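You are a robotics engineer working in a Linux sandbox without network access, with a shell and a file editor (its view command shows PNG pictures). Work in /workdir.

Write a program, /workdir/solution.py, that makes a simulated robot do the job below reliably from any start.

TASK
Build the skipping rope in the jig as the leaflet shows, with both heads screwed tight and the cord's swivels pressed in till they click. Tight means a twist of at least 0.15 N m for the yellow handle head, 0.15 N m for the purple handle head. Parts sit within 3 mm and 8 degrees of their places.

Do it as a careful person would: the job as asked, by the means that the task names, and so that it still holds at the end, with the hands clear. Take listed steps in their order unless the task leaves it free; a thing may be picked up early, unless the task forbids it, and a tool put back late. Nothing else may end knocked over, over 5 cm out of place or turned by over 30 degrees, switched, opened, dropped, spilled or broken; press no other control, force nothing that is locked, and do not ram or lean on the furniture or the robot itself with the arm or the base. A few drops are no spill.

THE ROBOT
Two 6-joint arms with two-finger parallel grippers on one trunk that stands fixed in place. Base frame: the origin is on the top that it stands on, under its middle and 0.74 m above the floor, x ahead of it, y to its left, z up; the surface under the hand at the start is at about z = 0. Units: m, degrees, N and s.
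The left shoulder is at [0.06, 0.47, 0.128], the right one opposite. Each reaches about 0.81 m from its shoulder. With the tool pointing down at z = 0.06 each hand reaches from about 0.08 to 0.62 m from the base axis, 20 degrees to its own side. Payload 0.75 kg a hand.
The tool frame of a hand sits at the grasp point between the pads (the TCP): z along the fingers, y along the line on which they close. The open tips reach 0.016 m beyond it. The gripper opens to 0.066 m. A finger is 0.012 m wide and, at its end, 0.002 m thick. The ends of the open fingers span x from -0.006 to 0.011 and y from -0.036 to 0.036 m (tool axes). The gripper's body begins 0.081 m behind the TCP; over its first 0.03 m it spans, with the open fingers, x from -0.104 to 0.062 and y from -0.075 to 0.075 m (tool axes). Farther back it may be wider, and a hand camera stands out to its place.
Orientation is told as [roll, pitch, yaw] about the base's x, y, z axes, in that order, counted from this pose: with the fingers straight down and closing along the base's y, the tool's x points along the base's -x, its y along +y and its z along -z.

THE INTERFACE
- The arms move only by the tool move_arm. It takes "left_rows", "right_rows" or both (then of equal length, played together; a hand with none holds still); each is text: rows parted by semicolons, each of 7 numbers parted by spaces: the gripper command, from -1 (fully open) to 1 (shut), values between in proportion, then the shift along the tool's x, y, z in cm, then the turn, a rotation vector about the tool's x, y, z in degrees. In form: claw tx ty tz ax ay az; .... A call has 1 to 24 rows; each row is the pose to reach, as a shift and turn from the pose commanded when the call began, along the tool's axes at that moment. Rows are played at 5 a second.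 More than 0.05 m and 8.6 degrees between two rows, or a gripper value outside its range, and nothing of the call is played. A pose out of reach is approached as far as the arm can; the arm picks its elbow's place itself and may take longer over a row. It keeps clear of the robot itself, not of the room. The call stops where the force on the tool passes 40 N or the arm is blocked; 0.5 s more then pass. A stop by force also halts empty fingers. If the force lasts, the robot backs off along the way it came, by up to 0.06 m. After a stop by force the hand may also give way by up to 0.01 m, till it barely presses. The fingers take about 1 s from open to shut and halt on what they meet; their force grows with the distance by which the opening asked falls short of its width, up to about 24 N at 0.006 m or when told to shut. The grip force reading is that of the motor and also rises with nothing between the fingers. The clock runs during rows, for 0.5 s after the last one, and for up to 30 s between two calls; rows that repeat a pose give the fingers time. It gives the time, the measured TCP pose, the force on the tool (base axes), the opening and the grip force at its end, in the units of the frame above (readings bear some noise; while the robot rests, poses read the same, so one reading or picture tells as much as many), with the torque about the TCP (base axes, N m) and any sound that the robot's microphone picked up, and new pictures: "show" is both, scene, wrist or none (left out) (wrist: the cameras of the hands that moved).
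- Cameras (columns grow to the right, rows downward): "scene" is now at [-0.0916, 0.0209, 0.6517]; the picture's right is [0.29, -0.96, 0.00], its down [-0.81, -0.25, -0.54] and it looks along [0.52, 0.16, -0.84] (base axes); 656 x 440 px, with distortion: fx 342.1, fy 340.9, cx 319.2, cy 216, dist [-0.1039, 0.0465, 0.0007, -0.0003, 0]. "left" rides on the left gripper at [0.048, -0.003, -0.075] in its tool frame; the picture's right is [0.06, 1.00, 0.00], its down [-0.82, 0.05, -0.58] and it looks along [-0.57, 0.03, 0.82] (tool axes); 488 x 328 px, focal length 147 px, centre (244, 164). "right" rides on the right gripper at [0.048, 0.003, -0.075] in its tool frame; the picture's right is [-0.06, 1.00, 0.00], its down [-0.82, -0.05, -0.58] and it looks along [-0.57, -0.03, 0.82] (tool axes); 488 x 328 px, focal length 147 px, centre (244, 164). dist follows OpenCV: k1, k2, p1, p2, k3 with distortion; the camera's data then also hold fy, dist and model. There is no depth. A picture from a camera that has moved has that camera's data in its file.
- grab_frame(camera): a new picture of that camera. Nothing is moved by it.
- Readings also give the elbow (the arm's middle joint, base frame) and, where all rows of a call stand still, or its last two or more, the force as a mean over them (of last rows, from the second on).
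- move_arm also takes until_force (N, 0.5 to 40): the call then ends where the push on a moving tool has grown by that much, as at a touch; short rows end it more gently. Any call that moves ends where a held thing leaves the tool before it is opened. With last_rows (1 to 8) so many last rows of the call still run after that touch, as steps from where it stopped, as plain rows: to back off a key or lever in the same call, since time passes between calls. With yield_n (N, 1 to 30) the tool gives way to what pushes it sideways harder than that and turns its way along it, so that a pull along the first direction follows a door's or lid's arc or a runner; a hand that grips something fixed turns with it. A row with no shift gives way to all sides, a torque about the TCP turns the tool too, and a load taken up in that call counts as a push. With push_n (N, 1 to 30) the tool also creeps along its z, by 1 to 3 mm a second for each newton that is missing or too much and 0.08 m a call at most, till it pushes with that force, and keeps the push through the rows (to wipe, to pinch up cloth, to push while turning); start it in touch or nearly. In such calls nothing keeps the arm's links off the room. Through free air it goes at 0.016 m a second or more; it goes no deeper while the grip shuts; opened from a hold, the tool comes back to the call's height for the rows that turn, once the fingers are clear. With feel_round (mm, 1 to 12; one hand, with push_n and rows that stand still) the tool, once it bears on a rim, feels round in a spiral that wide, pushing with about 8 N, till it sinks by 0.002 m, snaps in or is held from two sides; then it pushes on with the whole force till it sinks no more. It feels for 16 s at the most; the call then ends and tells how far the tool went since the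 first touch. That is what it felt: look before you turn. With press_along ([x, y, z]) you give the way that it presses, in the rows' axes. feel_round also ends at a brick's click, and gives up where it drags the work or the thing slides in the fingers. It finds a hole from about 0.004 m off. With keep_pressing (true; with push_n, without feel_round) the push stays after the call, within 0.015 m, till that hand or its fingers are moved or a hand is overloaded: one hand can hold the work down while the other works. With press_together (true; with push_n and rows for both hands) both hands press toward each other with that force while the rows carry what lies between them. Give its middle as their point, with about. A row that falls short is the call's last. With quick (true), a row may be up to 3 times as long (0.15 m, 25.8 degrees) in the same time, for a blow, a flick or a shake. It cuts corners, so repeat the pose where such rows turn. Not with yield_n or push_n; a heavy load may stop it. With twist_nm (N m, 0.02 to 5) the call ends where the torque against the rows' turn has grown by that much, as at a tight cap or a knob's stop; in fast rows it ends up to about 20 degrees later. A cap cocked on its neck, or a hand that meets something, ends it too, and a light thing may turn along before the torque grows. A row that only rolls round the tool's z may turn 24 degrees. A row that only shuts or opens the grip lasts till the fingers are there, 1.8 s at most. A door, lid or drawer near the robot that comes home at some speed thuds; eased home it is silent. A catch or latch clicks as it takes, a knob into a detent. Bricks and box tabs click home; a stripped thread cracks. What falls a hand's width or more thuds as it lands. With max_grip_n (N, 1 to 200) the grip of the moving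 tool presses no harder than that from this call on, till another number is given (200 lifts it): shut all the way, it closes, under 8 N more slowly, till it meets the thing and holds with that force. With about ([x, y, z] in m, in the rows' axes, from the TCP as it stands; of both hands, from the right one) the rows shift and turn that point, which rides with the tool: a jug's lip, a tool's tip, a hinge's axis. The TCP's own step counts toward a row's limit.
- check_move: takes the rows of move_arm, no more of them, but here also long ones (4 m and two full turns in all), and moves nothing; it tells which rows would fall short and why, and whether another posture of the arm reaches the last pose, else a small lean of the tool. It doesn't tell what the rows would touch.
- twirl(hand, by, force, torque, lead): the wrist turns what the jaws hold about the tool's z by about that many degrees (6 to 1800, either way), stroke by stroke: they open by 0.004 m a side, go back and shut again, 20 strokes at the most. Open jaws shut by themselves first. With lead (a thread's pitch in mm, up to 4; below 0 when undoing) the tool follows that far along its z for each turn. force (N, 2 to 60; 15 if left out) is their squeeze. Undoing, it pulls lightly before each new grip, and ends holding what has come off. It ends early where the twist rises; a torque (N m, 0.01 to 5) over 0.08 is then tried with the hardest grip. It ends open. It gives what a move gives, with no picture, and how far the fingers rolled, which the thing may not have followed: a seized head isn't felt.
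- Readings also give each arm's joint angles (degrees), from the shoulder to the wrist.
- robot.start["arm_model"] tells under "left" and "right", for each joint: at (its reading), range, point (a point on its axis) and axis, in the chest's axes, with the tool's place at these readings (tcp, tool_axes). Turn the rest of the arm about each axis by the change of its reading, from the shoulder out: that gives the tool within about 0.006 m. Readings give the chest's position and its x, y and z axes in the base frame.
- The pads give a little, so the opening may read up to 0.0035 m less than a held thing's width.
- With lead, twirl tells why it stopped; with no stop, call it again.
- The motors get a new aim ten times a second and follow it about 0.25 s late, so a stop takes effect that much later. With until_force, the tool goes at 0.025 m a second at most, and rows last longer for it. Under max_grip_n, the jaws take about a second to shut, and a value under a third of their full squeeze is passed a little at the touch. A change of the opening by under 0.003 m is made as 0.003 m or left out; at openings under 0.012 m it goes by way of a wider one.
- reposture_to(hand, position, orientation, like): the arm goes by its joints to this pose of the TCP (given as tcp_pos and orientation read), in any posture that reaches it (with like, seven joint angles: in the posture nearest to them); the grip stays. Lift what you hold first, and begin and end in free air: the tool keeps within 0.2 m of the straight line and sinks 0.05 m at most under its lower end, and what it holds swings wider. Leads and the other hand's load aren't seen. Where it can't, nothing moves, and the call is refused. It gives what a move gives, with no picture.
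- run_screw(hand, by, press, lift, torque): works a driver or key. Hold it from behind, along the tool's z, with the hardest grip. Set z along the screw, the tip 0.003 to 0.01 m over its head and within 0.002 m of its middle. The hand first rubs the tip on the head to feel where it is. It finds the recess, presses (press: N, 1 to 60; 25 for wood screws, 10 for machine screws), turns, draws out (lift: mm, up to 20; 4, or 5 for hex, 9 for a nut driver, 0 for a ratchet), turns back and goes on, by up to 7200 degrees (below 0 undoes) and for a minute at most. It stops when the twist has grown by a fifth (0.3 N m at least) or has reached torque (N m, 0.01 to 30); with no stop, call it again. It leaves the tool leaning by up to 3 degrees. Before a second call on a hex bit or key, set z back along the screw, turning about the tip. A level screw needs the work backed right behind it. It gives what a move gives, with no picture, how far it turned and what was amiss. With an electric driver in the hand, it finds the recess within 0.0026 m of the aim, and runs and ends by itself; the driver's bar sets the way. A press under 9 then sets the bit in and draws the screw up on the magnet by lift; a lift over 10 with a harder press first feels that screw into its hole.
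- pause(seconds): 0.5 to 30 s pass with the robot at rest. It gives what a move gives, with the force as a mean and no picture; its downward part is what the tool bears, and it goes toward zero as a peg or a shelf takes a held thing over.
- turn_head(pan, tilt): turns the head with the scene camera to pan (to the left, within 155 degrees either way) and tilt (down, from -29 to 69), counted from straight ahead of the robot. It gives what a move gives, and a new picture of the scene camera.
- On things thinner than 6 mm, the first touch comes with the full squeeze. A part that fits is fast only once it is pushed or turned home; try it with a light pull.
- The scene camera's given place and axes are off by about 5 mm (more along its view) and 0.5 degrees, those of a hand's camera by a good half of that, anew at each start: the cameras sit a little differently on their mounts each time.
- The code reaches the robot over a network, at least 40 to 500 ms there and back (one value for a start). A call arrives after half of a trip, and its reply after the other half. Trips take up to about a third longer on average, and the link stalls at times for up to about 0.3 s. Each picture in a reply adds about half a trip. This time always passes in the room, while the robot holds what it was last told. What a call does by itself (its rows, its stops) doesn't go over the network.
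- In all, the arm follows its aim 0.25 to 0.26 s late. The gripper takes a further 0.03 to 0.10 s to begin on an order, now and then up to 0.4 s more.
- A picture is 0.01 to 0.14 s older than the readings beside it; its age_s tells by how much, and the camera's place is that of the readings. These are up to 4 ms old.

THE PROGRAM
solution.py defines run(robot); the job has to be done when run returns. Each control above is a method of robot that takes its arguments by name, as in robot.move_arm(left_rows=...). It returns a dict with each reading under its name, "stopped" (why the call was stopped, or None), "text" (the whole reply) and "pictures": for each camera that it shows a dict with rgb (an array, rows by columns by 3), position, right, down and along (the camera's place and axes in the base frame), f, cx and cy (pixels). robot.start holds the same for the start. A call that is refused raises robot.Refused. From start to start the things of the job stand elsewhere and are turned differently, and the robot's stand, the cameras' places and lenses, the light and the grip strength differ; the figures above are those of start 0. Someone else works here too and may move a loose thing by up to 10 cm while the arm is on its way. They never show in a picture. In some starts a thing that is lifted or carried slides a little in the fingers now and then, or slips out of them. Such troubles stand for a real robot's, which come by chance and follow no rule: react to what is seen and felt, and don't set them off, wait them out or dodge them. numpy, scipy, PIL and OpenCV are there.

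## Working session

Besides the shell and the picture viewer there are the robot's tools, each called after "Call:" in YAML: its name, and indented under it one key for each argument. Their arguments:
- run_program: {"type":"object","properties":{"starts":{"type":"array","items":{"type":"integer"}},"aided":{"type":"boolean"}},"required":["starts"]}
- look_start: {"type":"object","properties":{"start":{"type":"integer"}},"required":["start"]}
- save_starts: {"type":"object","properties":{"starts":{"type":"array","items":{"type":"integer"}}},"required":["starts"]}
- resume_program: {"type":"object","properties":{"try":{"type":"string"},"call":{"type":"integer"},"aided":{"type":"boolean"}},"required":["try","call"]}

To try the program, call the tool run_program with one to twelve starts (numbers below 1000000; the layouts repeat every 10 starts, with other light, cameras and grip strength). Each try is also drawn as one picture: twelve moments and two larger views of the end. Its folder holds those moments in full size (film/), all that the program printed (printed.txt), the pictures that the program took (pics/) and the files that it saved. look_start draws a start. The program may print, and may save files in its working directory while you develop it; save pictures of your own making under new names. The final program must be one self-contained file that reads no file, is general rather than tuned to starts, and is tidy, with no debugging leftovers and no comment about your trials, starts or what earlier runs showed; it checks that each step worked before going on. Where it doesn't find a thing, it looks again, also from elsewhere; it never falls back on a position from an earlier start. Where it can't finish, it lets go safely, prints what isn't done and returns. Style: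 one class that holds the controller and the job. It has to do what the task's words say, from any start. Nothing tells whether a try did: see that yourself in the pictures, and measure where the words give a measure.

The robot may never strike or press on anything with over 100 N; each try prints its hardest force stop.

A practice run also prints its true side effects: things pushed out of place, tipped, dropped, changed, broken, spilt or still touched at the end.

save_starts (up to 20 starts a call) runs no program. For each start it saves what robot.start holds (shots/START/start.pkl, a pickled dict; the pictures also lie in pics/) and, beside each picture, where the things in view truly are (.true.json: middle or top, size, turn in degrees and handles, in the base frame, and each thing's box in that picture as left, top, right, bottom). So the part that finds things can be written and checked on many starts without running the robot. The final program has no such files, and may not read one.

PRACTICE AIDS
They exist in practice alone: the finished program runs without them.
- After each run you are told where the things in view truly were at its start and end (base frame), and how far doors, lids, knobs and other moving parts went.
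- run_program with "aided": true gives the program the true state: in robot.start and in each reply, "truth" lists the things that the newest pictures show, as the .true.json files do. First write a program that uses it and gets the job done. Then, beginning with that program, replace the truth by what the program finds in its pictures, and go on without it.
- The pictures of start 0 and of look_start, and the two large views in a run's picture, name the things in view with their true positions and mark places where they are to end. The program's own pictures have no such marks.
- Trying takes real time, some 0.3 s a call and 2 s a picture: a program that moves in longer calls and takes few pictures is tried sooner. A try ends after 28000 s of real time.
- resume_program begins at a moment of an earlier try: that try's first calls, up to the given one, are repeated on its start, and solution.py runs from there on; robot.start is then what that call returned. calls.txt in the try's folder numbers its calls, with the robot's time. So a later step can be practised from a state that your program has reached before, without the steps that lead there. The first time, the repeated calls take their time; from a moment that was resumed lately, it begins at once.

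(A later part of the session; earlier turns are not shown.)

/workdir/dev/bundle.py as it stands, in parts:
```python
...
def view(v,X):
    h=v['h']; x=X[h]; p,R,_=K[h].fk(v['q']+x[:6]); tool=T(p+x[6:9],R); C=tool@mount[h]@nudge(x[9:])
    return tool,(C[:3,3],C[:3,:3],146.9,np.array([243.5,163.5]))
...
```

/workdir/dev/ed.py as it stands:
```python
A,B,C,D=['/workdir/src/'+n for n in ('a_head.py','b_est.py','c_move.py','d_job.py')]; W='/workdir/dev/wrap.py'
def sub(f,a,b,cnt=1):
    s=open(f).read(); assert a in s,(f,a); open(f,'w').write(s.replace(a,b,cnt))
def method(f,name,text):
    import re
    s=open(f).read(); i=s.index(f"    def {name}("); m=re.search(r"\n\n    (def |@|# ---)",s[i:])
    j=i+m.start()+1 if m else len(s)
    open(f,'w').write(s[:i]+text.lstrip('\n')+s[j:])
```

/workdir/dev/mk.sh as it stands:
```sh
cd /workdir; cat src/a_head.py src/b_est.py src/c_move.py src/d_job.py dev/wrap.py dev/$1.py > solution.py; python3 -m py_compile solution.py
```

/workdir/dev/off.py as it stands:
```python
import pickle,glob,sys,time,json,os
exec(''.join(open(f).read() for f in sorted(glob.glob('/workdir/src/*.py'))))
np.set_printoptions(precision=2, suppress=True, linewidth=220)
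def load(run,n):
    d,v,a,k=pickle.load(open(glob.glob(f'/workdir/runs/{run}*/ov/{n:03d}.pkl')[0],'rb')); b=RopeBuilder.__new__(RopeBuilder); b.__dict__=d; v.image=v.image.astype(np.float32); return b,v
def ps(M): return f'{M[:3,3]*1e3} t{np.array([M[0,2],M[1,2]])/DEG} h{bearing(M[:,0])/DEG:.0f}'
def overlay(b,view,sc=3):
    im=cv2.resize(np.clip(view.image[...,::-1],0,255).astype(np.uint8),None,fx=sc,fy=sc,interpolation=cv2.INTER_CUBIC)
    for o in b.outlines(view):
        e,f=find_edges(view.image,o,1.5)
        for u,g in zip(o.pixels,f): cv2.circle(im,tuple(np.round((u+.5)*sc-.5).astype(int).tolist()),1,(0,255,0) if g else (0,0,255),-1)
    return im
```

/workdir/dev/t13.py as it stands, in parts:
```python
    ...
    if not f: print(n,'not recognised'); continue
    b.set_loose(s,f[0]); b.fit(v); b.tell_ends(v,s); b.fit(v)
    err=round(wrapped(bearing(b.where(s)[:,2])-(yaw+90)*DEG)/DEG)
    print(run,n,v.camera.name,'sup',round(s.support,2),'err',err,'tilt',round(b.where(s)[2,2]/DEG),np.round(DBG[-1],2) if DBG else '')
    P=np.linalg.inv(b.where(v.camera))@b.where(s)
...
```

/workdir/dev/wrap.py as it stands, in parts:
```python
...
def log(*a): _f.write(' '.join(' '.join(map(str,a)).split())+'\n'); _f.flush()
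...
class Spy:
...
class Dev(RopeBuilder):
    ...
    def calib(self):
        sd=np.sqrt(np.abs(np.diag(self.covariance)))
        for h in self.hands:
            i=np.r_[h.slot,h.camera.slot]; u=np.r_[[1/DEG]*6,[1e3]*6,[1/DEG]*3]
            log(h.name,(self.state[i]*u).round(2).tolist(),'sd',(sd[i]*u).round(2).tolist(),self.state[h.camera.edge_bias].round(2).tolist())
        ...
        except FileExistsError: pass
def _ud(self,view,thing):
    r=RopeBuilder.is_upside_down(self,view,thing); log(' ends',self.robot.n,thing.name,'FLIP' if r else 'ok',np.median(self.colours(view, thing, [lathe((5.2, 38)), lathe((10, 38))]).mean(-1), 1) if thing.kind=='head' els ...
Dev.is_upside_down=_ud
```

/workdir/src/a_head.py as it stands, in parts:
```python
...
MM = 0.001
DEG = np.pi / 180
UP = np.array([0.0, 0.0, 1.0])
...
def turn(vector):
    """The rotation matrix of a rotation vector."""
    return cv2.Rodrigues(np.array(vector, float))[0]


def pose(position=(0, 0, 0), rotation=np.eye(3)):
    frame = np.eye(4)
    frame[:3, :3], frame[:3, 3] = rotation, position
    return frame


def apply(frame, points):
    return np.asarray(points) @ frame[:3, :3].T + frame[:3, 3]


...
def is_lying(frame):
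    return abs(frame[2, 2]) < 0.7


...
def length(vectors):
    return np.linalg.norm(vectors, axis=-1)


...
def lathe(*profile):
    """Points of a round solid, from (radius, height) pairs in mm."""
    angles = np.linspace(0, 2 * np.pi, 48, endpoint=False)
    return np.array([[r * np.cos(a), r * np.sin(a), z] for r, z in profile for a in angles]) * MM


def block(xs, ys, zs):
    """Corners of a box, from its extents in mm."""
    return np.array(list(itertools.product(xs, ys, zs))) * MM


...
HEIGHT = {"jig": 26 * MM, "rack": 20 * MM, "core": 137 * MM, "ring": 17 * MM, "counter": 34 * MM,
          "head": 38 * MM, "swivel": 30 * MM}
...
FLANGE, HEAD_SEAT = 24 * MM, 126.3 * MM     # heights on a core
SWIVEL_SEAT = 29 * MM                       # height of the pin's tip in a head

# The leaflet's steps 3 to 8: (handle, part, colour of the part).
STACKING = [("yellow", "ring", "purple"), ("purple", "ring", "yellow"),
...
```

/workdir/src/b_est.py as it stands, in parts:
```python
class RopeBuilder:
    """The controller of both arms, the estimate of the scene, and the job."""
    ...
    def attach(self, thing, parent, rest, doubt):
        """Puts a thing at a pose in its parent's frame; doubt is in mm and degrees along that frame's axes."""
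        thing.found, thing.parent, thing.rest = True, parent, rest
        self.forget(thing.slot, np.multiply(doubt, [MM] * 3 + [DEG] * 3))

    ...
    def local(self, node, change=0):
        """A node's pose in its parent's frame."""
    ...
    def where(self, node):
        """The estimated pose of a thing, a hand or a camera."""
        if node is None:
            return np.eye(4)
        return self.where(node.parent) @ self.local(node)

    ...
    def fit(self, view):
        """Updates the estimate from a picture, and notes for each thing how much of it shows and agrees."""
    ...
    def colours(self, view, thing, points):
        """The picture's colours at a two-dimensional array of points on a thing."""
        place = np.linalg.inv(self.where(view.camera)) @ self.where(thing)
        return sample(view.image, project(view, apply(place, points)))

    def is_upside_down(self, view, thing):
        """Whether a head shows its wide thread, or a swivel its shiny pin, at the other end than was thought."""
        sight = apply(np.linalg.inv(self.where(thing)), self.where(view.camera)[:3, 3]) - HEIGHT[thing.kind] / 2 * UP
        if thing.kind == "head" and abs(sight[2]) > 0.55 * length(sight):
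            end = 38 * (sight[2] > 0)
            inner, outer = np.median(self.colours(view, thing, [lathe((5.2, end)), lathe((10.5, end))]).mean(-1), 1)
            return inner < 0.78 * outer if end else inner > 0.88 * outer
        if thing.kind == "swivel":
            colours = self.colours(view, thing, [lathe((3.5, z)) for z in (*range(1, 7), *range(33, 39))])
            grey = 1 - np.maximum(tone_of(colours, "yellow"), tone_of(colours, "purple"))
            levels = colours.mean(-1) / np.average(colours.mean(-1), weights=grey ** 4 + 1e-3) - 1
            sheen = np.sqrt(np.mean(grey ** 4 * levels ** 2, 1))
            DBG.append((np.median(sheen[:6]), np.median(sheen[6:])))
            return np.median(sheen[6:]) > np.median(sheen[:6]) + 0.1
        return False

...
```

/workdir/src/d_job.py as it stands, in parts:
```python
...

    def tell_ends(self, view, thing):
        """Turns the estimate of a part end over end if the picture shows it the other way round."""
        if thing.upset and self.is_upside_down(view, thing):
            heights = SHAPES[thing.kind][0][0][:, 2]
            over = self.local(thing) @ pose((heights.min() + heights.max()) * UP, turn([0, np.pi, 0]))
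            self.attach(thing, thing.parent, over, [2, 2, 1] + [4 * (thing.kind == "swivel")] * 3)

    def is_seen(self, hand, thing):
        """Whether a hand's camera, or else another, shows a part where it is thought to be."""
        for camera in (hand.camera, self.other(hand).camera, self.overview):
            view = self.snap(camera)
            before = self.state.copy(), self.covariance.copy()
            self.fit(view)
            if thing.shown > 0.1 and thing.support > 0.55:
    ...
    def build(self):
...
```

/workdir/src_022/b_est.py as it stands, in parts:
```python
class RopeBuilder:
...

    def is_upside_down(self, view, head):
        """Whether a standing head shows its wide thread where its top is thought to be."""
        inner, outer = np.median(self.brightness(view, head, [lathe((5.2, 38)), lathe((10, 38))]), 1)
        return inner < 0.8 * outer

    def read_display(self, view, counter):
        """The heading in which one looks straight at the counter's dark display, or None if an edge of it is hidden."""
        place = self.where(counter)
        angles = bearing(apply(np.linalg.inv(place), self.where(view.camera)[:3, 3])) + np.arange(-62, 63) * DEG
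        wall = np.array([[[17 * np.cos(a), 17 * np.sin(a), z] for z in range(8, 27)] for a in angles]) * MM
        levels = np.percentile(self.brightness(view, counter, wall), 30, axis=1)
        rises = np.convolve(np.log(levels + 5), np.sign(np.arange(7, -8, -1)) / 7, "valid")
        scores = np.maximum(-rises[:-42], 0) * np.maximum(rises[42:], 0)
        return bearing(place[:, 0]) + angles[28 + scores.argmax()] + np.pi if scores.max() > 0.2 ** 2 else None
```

View /workdir/v/sw.png

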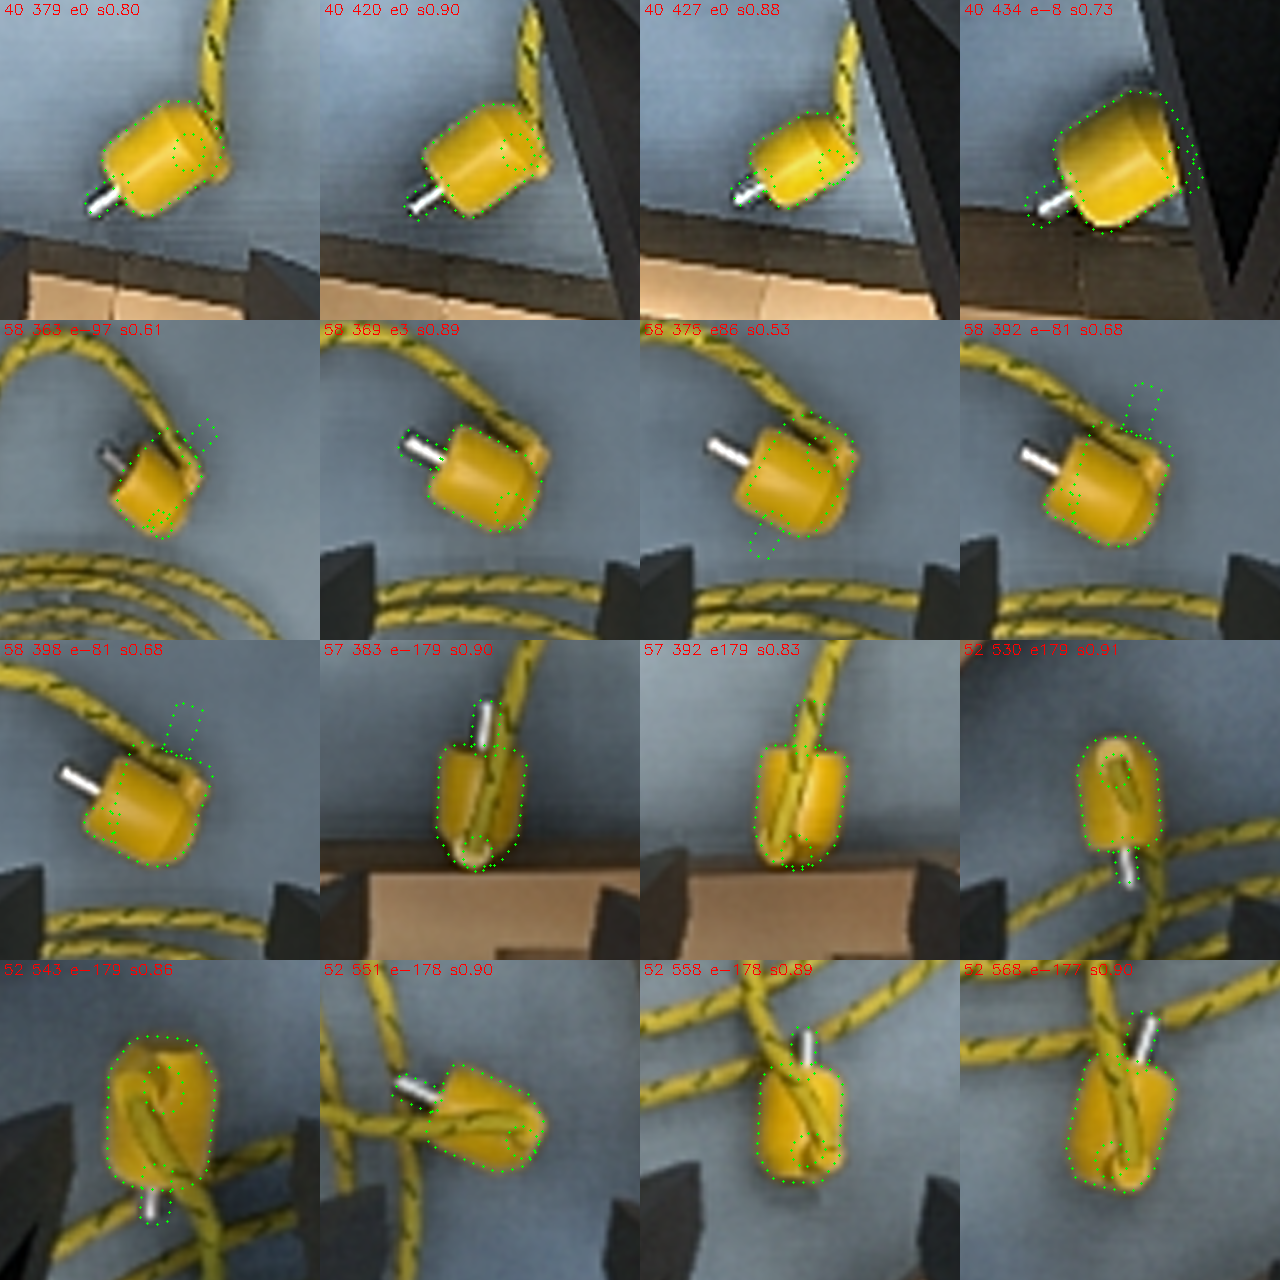

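```bash
cd /workdir && cat > /tmp/e6.py <<'E'
exec(open('/workdir/dev/ed.py').read())
method(B,'is_upside_down','''
    def is_upside_down(self, view, head):
        """Whether a head shows its wide thread where its narrow bore was thought to be, or the reverse."""
        sight = apply(np.linalg.inv(self.where(head)), self.where(view.camera)[:3, 3]) - HEIGHT["head"] / 2 * UP
        end = 38 * (sight[2] > 0)
        inner, outer = np.median(self.colours(view, head, [lathe((5.2, end)), lathe((10.5, end))]).mean(-1), 1)
        return abs(sight[2]) > 0.55 * length(sight) and (inner < 0.78 * outer if end else inner > 0.88 * outer)

    def find_pin(self, view, swivel):
        """The rotation, in a lying swivel's own frame, that brings its pin to where it glints in the picture."""
        rotations = np.outer(np.arange(-180, 180, 4) * DEG, self.where(swivel)[2, :3])
        pin = block((0,), (0,), range(1, 7)) - WAIST
        glints = np.median(self.colours(view, swivel, [WAIST + pin @ turn(-each) for each in rotations]).min(-1), 1)
        return rotations[glints.argmax()] * (glints.max() > 1.2 * np.percentile(glints, 88))
''')
method(D,'tell_ends','''
    def tell_ends(self, view, thing):
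        """Turns the estimate of a fallen head or swivel round if the picture shows its ends elsewhere."""
        rotation = 0 * UP
        if thing.kind == "head" and thing.upset and self.is_upside_down(view, thing):
            rotation = np.array([0, np.pi, 0])
        if thing.kind == "swivel" and is_lying(self.where(thing)):
            rotation = self.find_pin(view, thing)
        if length(rotation) > 25 * DEG:
            turned = self.local(thing) @ pose(WAIST, turn(rotation)) @ pose(-WAIST)
            self.attach(thing, thing.parent, turned, [2, 2, 1] + [6 * (thing.kind == "swivel")] * 3)
            self.fit(view)
''')
sub(A,'''SWIVEL_SEAT = 29 * MM                       # height of the pin's tip in a head
''','''SWIVEL_SEAT = 29 * MM                       # height of the pin's tip in a head
WAIST = 19 * MM * UP                        # the middle of a head, and of a swivel's body
''')
E
python3 /tmp/e6.py
sed -i "s/np.round(DBG\[-1\],2) if DBG else ''/G/; s/b.set_loose(s,f\[0\]); b.fit(v);/b.set_loose(s,f[0]); b.fit(v); rotations = np.outer(np.arange(-180, 180, 4) * DEG, b.where(s)[2, :3]); pin = block((0,), (0,), range(1, 7)) - WAIST; g = np.median(b.colours(v, s, [WAIST + pin @ turn(-each) for each in rotations]).min(-1), 1); G=(round(g.max()\/np.percentile(g,88),2),g.argmax()*4-180);/" dev/t13.py
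OMP_NUM_THREADS=1 python3 dev/t13.py
```

```text
022_start40 379 left sup 0.8 err 0 tilt 6 (np.float32(1.75), np.int64(0))
022_start40 420 right sup 0.9 err 0 tilt 2 (np.float32(2.02), np.int64(0))
022_start40 427 right sup 0.88 err 0 tilt 5 (np.float32(1.53), np.int64(4))
022_start40 434 right sup 0.87 err 8 tilt 7 (np.float32(2.51), np.int64(-156))
023_start58 363 left sup 0.61 err -97 tilt 0 (np.float32(1.14), np.int64(112))
023_start58 369 left sup 0.89 err 0 tilt -1 (np.float32(2.38), np.int64(172))
023_start58 375 left sup 0.79 err 0 tilt -2 (np.float32(2.31), np.int64(-76))
023_start58 392 left sup 0.6 err 10 tilt 6 (np.float32(2.21), np.int64(92))
023_start58 398 left sup 0.61 err 5 tilt 11 (np.float32(2.2), np.int64(96))
023_start57 383 left sup 0.9 err -179 tilt 3 (np.float32(2.34), np.int64(-180))
023_start57 392 left sup 0.83 err 179 tilt -6 (np.float32(1.08), np.int64(44))
023_start52 530 left sup 0.91 err 179 tilt -4 (np.float32(2.07), np.int64(0))
023_start52 543 left sup 0.86 err -179 tilt -5 (np.float32(2.13), np.int64(-4))
023_start52 551 left sup 0.9 err -178 tilt -6 (np.float32(1.8), np.int64(-4))
023_start52 558 left sup 0.89 err -178 tilt -2 (np.float32(1.64), np.int64(-4))
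023_start52 568 left sup 0.9 err -177 tilt 0 (np.float32(1.84), np.int64(-4))
```

View /workdir/v/sw.png

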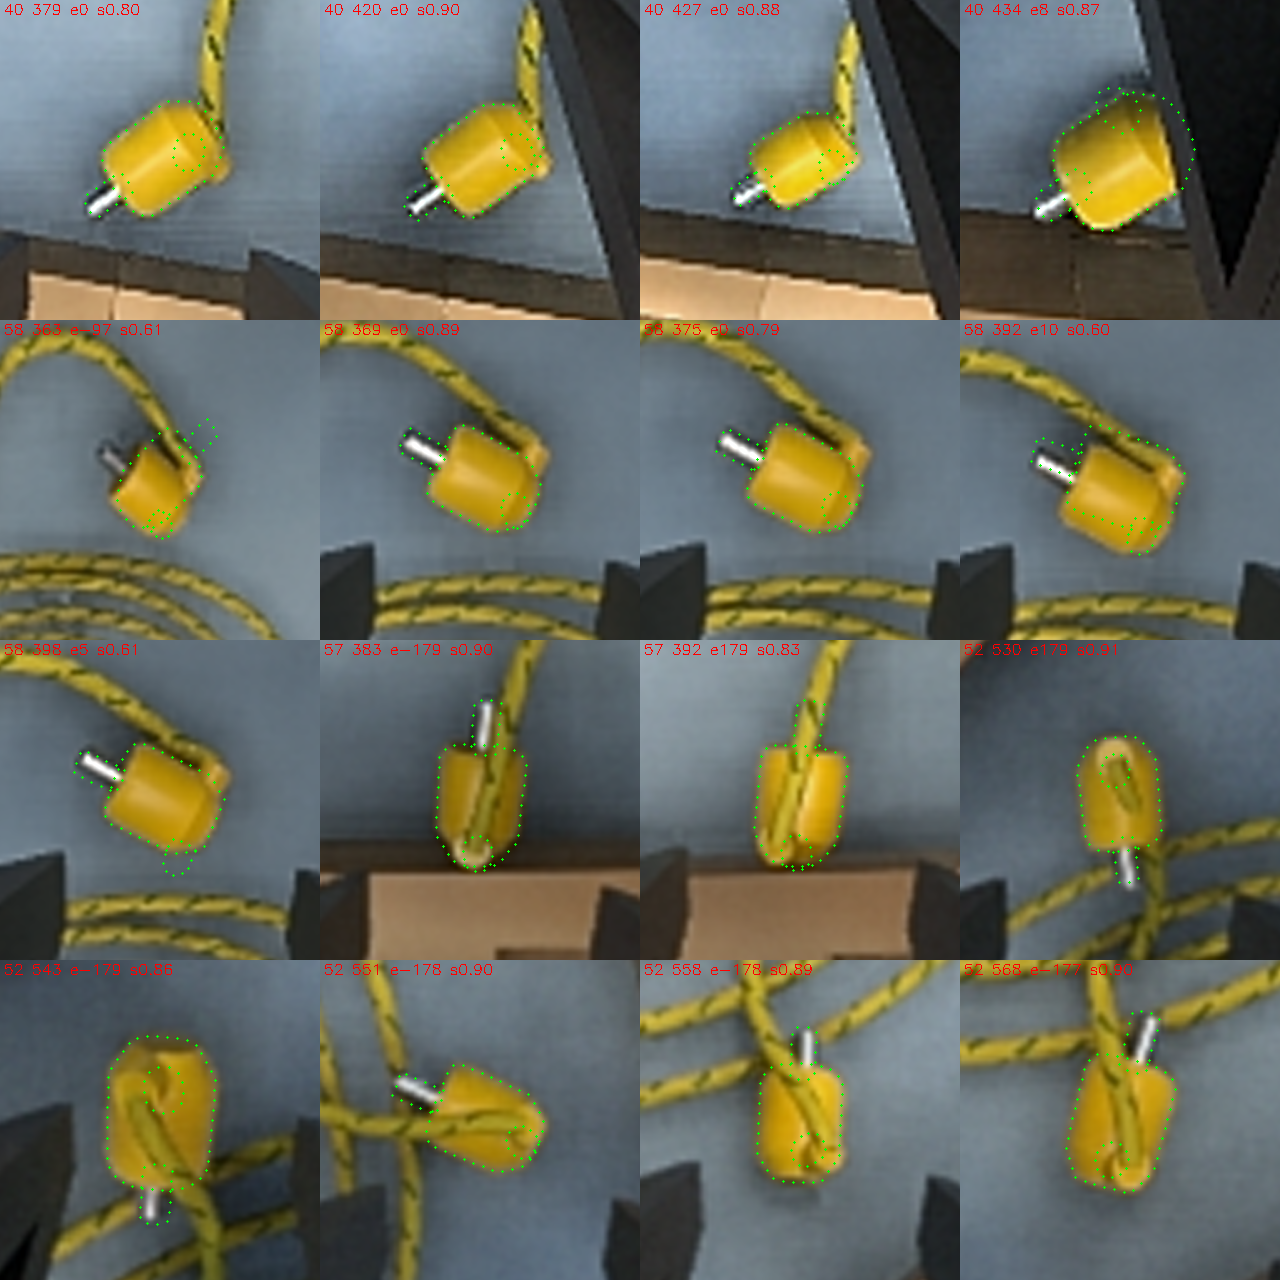

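```bash
cd /workdir && sed -i 's/glints.max() > 1.2 \* np/glints.max() > 1.3 * np/' src/b_est.py && grep -n DBG src/*; cat dev/t7.py dev/dry.py | head -120; cat /tmp/r12.sh; export OMP_NUM_THREADS=1; (for i in 0 1 2 3 4; do python3 dev/t7.py $i 2>&1 | tail -n 3; done > /tmp/a.txt &  for i in 5 6 7 8 9; do python3 dev/t7.py $i 2>&1 | tail -n 3; done > /tmp/b.txt; wait); cut -c1-200 /tmp/a.txt /tmp/b.txt
```

```text
exec(open('/workdir/dev/dry.py').read())
for i in map(int,sys.argv[1:]):
    b=Dry(i); print(i)
    for a,h,t,base,p in b.steps():
        rest = standing(p, bearing(b.where(b.jig)[:, 0]) - bearing(b.where(base)[:, 0]))
        b.do(t.name,a,h,t,base,rest,always=t.kind=='swivel'); b.attach(t,base,rest,[0]*6)
    for h in b.hands: b.do('park',b.park,h)
exec(open('/workdir/dev/off.py').read())
LAY=pickle.load(open('/workdir/dev/lay.pkl','rb'))
class Fake:
    def __init__(s,st): s.start=st
    def check_move(s,**k): return {'text':''}
class Dry(RopeBuilder):
    def __init__(s,i):
        super().__init__(Fake(pickle.load(open(f'/workdir/shots/{i}/start.pkl','rb'))))
        s.attach(s.jig,None,LAY[i][0],[0]*6); s.attach(s.rack,None,LAY[i][1],[0]*6); seen={}
        for j in (i,i+10):
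            for f in glob.glob(f'/workdir/shots/{j}/pics/*.true.json'):
                T=json.load(open(f)); T=T['things'] if isinstance(T,dict) else T
                for t in T:
                    if all(length(np.subtract(t['centre'],c))>.01 for c in seen): seen[tuple(t['centre'])]=t
        for t in s.things:
            if (t.kind,t.colour) in RACK_SLOTS: s.attach(t,s.rack,pose(np.multiply(RACK_SLOTS[t.kind,t.colour],MM)),[0]*6)
            elif t.kind in GRIPS:
                for c,u in list(seen.items()):
                    if t.kind in u['name'] and (t.colour in u['name'] or t.kind=='counter'):
                        s.attach(t,None,standing(np.multiply(c,[1,1,0]),u['yaw']*DEG),[0]*6); del seen[c]; break
        s.least=1; s.worst=0; s.lim=9
        for h in s.hands: s.glide(h,pose(.1*(h.pivots[0]-s.where(h)[:3,3]))@s.where(h)); s.park(h)
    def follow(s,h,track,**k):
        obs=s.obstacles(h); body=np.vstack([GRIPPER])
        for q in track:
            h.joints=h.aim=q; s.least=min(s.least,s.room(apply(s.where(h),body),obs),apply(s.where(h),body)[:,2].min())
            if getattr(s,'v',0) and (s.room(apply(s.where(h),body),obs)<.003 or min(q[2],q[4])<15*DEG): print('     ',ps(s.where(h)),np.degrees(q).round(),[round(o.top*1e3) for o in obs if s.room(apply(s.where(h),body),[o])<.003])
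            s.lim=min(s.lim,np.min([q-h.limits[:,0],h.limits[:,1]-q]),q[4])
        return {'stopped':None}
    def play(s,h,aims,**k):
        h.joints=h.aim=aims[-1]; h.opening=h.jaws or .016; return {'stopped':None}
    def look(s,c):
        for t in s.things: t.support=t.shown=1
    def is_seen(s,*a): return True
    def tighten(s,h): return True
    def roll(s,*a,**k): super().roll(*a,**k); return {'stopped':bool(k)}
    def read_display(s,*a): return 2*DEG
    def settle(s,h,goal,*a,**k): s.glide(h,goal)
    def dip(s,h,d,f): s.held(h).clicked=f>20; s.glide(h,raised(s.where(h),-d)); return d
    def clears_robot(s,h,tool,m): return length((apply(tool,GRIPPER)-h.pivots[0])[:,:2]).min()>.072+m
    def choose_grasp(s,h,t,*a):
        h,w,g=r=super().choose_grasp(h,t,*a); x=f'[{h.name[0]} w{w*1e3:.0f} lean{np.arcsin(-g[2,0])/DEG:.0f} turn{wrapped(s.heading_of(h,g)-bearing(g[:3,3]-h.pivots[0]))/DEG:.0f} st{s.strain(h,g):.1f} room{s.room(apply(g,s.body(h,w)),s.obstacles(h,t,t.parent))*1e3:.0f}]'
        if not s.g.endswith(x): s.g+=x
        return r
    def is_upside_down(s,*a): return False
    def make_way(s,h,t):
        a=h.joints.copy(); super().make_way(h,t); s.g+='P'*bool(np.any(a!=h.joints))
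    def face_display(s,*a): pass
    def watch_across(s,h,w):
        super().watch_across(h,w); a,b=s.where(h),s.where(w); print(f'      watch {h.name} d{length((a-b)[:2,3]):.2f} head {s.heading_of(h,a)/DEG:.0f} worker {s.heading_of(w,b)/DEG:.0f} strain {s.strain(h,a):.1f}')
    def do(s,name,f,*a,always=False):
        s.least,s.lim,s.g=1,9,''
        try: f(*a); e=''
        except RuntimeError as x: e=str(x)
        if e or always or s.least<.004 or s.lim<10*DEG: print('  ',name,s.g,f'least {s.least*1e3:.0f} lim {s.lim/DEG:.0f}',e)
cd /workdir; (timeout 560 python3 dev/t12.py $1 $2 2 > /tmp/a.txt 2>&1 & timeout 560 python3 dev/t12.py $(($1+1)) $2 2 > /tmp/b.txt 2>&1; wait); cat /tmp/a.txt /tmp/b.txt | grep -v watch | sed 's/ st[0-9.]*//g; s/lean//g; s/turn/t/g; s/room/r/g' | cut -c1-250 > /tmp/c.txt; wc -l /tmp/c.txt; grep -E 'least -|lim -|lim [0-9]+ [a-z]|Error|File' /tmp/c.txt
   yellow swivel [l w30 lean30 turn70 st1.1 room30] least 32 lim 12 
      watch left d0.11 head -39 worker 48 strain 1.3
   purple swivel [r w30 lean30 turn22 st1.9 room40] least 40 lim 23 
   yellow swivel [l w30 lean20 turn18 st0.4 room21] least 26 lim 16 
      watch left d0.14 head -55 worker 24 strain 1.2
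   purple swivel [r w30 lean40 turn-95 st1.2 room36] least 3 lim 23 
   yellow swivel [l w30 lean20 turn33 st0.6 room21] least 40 lim 16 
      watch left d0.14 head -54 worker 24 strain 1.1
   purple swivel [r w30 lean40 turn-74 st1.4 room40] least 40 lim 24 
   yellow swivel [l w30 lean40 turn29 st1.0 room33] least 23 lim 11 
      watch left d0.14 head -55 worker 16 strain 1.1
   purple swivel [r w30 lean40 turn-32 st2.7 room40] least 40 lim 24 
   yellow swivel [l w30 lean40 turn39 st1.1 room33] least 22 lim 11 
      watch left d0.14 head -69 worker 8 strain 1.2
   purple swivel [r w30 lean55 turn-23 st5.6 room40] least 25 lim 23 
   yellow swivel [l w30 lean48 turn47 st1.5 room34] least 18 lim 7 
      watch left d0.11 head -40 worker 40 strain 1.3
   purple swivel [r w30 lean30 turn22 st1.9 room40] least 40 lim 22 
   yellow swivel [l w30 lean40 turn28 st0.9 room30] least 19 lim 13 
      watch left d0.14 head -54 worker 24 strain 1.1
   purple swivel [r w30 lean40 turn-29 st3.0 room40] least 40 lim 24 
   yellow swivel [l w30 lean30 turn42 st0.8 room27] least 30 lim 16 
      watch left d0.14 head -53 worker 24 strain 1.2
   purple swivel [r w30 lean40 turn-49 st1.9 room40] least 40 lim 23 
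   yellow swivel [l w30 lean30 turn30 st0.8 room30] least 34 lim 12 
      watch left d0.14 head -59 worker 24 strain 0.9
   purple swivel [r w30 lean30 turn-23 st1.9 room40] least 40 lim 23 
   yellow swivel [l w30 lean20 turn32 st0.5 room21] least 40 lim 16 
      watch left d0.14 head -54 worker 24 strain 1.1
   purple swivel [r w30 lean40 turn-75 st1.4 room40] least 40 lim 24 
```

```bash
cd /workdir && python3 - <<'E'
exec(open('/workdir/dev/ed.py').read())
s=open(W).read(); i=s.index('def _ud(')
s=s[:i]+'''def _ud(self,view,thing):
    r=RopeBuilder.is_upside_down(self,view,thing); log(' ends',self.robot.n,thing.name,'FLIP' if r else 'ok',np.median(self.colours(view, thing, [lathe((5.2, 38)), lathe((10, 38))]).mean(-1), 1)); return r
Dev.is_upside_down=_ud
def _fp(self,view,thing):
    r=RopeBuilder.find_pin(self,view,thing); log(' ends',self.robot.n,thing.name,round(length(r)/DEG)); return r
Dev.find_pin=_fp
'''
open(W,'w').write(s)
E
cat > dev/x8.py <<'E'
def run(robot):
    b=Dev(Spy(robot)); b.build(); b.calib()
E
sh dev/mk.sh x8 && rm -rf src_024 && cp -r src src_024; df -h /workdir | tail -1; du -sh runs; cat dev/sm.py dev/lg.sh
```

```text
/dev/vda        252G  9.1G   73G  12% /
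7.6G	runs
import sys,glob,re
for d in sorted(glob.glob(f'/workdir/runs/{sys.argv[1]}*')):
    L=open(d+'/out.txt').read().split('\n'); print(d.split('/')[-1])
    st=[(int(l.split()[1]),l.split()[2][0]+l.split()[3][:2]) for l in L if l.startswith('STEP')]; n=len(open(d+'/calls.txt').readlines())
    print('  ',' '.join(f'{b}@{a}+{c-a}' for (a,b),(c,_) in zip(st,st[1:]+[(n,0)])))
    for l in L:
        if 'has slipped' not in l and l.startswith(('SETBACK','UNSEEN','FAILED','SCENARIO')): print('    ',l[:190])
        if l.startswith('>') and 'torque grew' not in l and 'snap' not in l and not l.endswith(" N']"): print('    ',l.split()[1],l[l.rindex('['):][:120])
# usage: lg.sh run from to [pattern]
awk -v a=$2 -v b=$3 '{ if ($2 ~ /^[0-9]+$/ && $1!="settle") n=$2+0; if (n>=a && n<=b) print }' /workdir/runs/$1*/out.txt | grep -v '^settle' | grep -v "N'\]$" | grep -vE '^look [0-9]+ [a-z]+$' | grep -E "${4:-.}" | awk '{ if ($1=="look" && $2==p) {last=$0; next} if (last) print last; last=""; if ($1=="look") {last=$0; p=$2} else print } END {if (last) print last}' | cut -c1-${W:-140}
```

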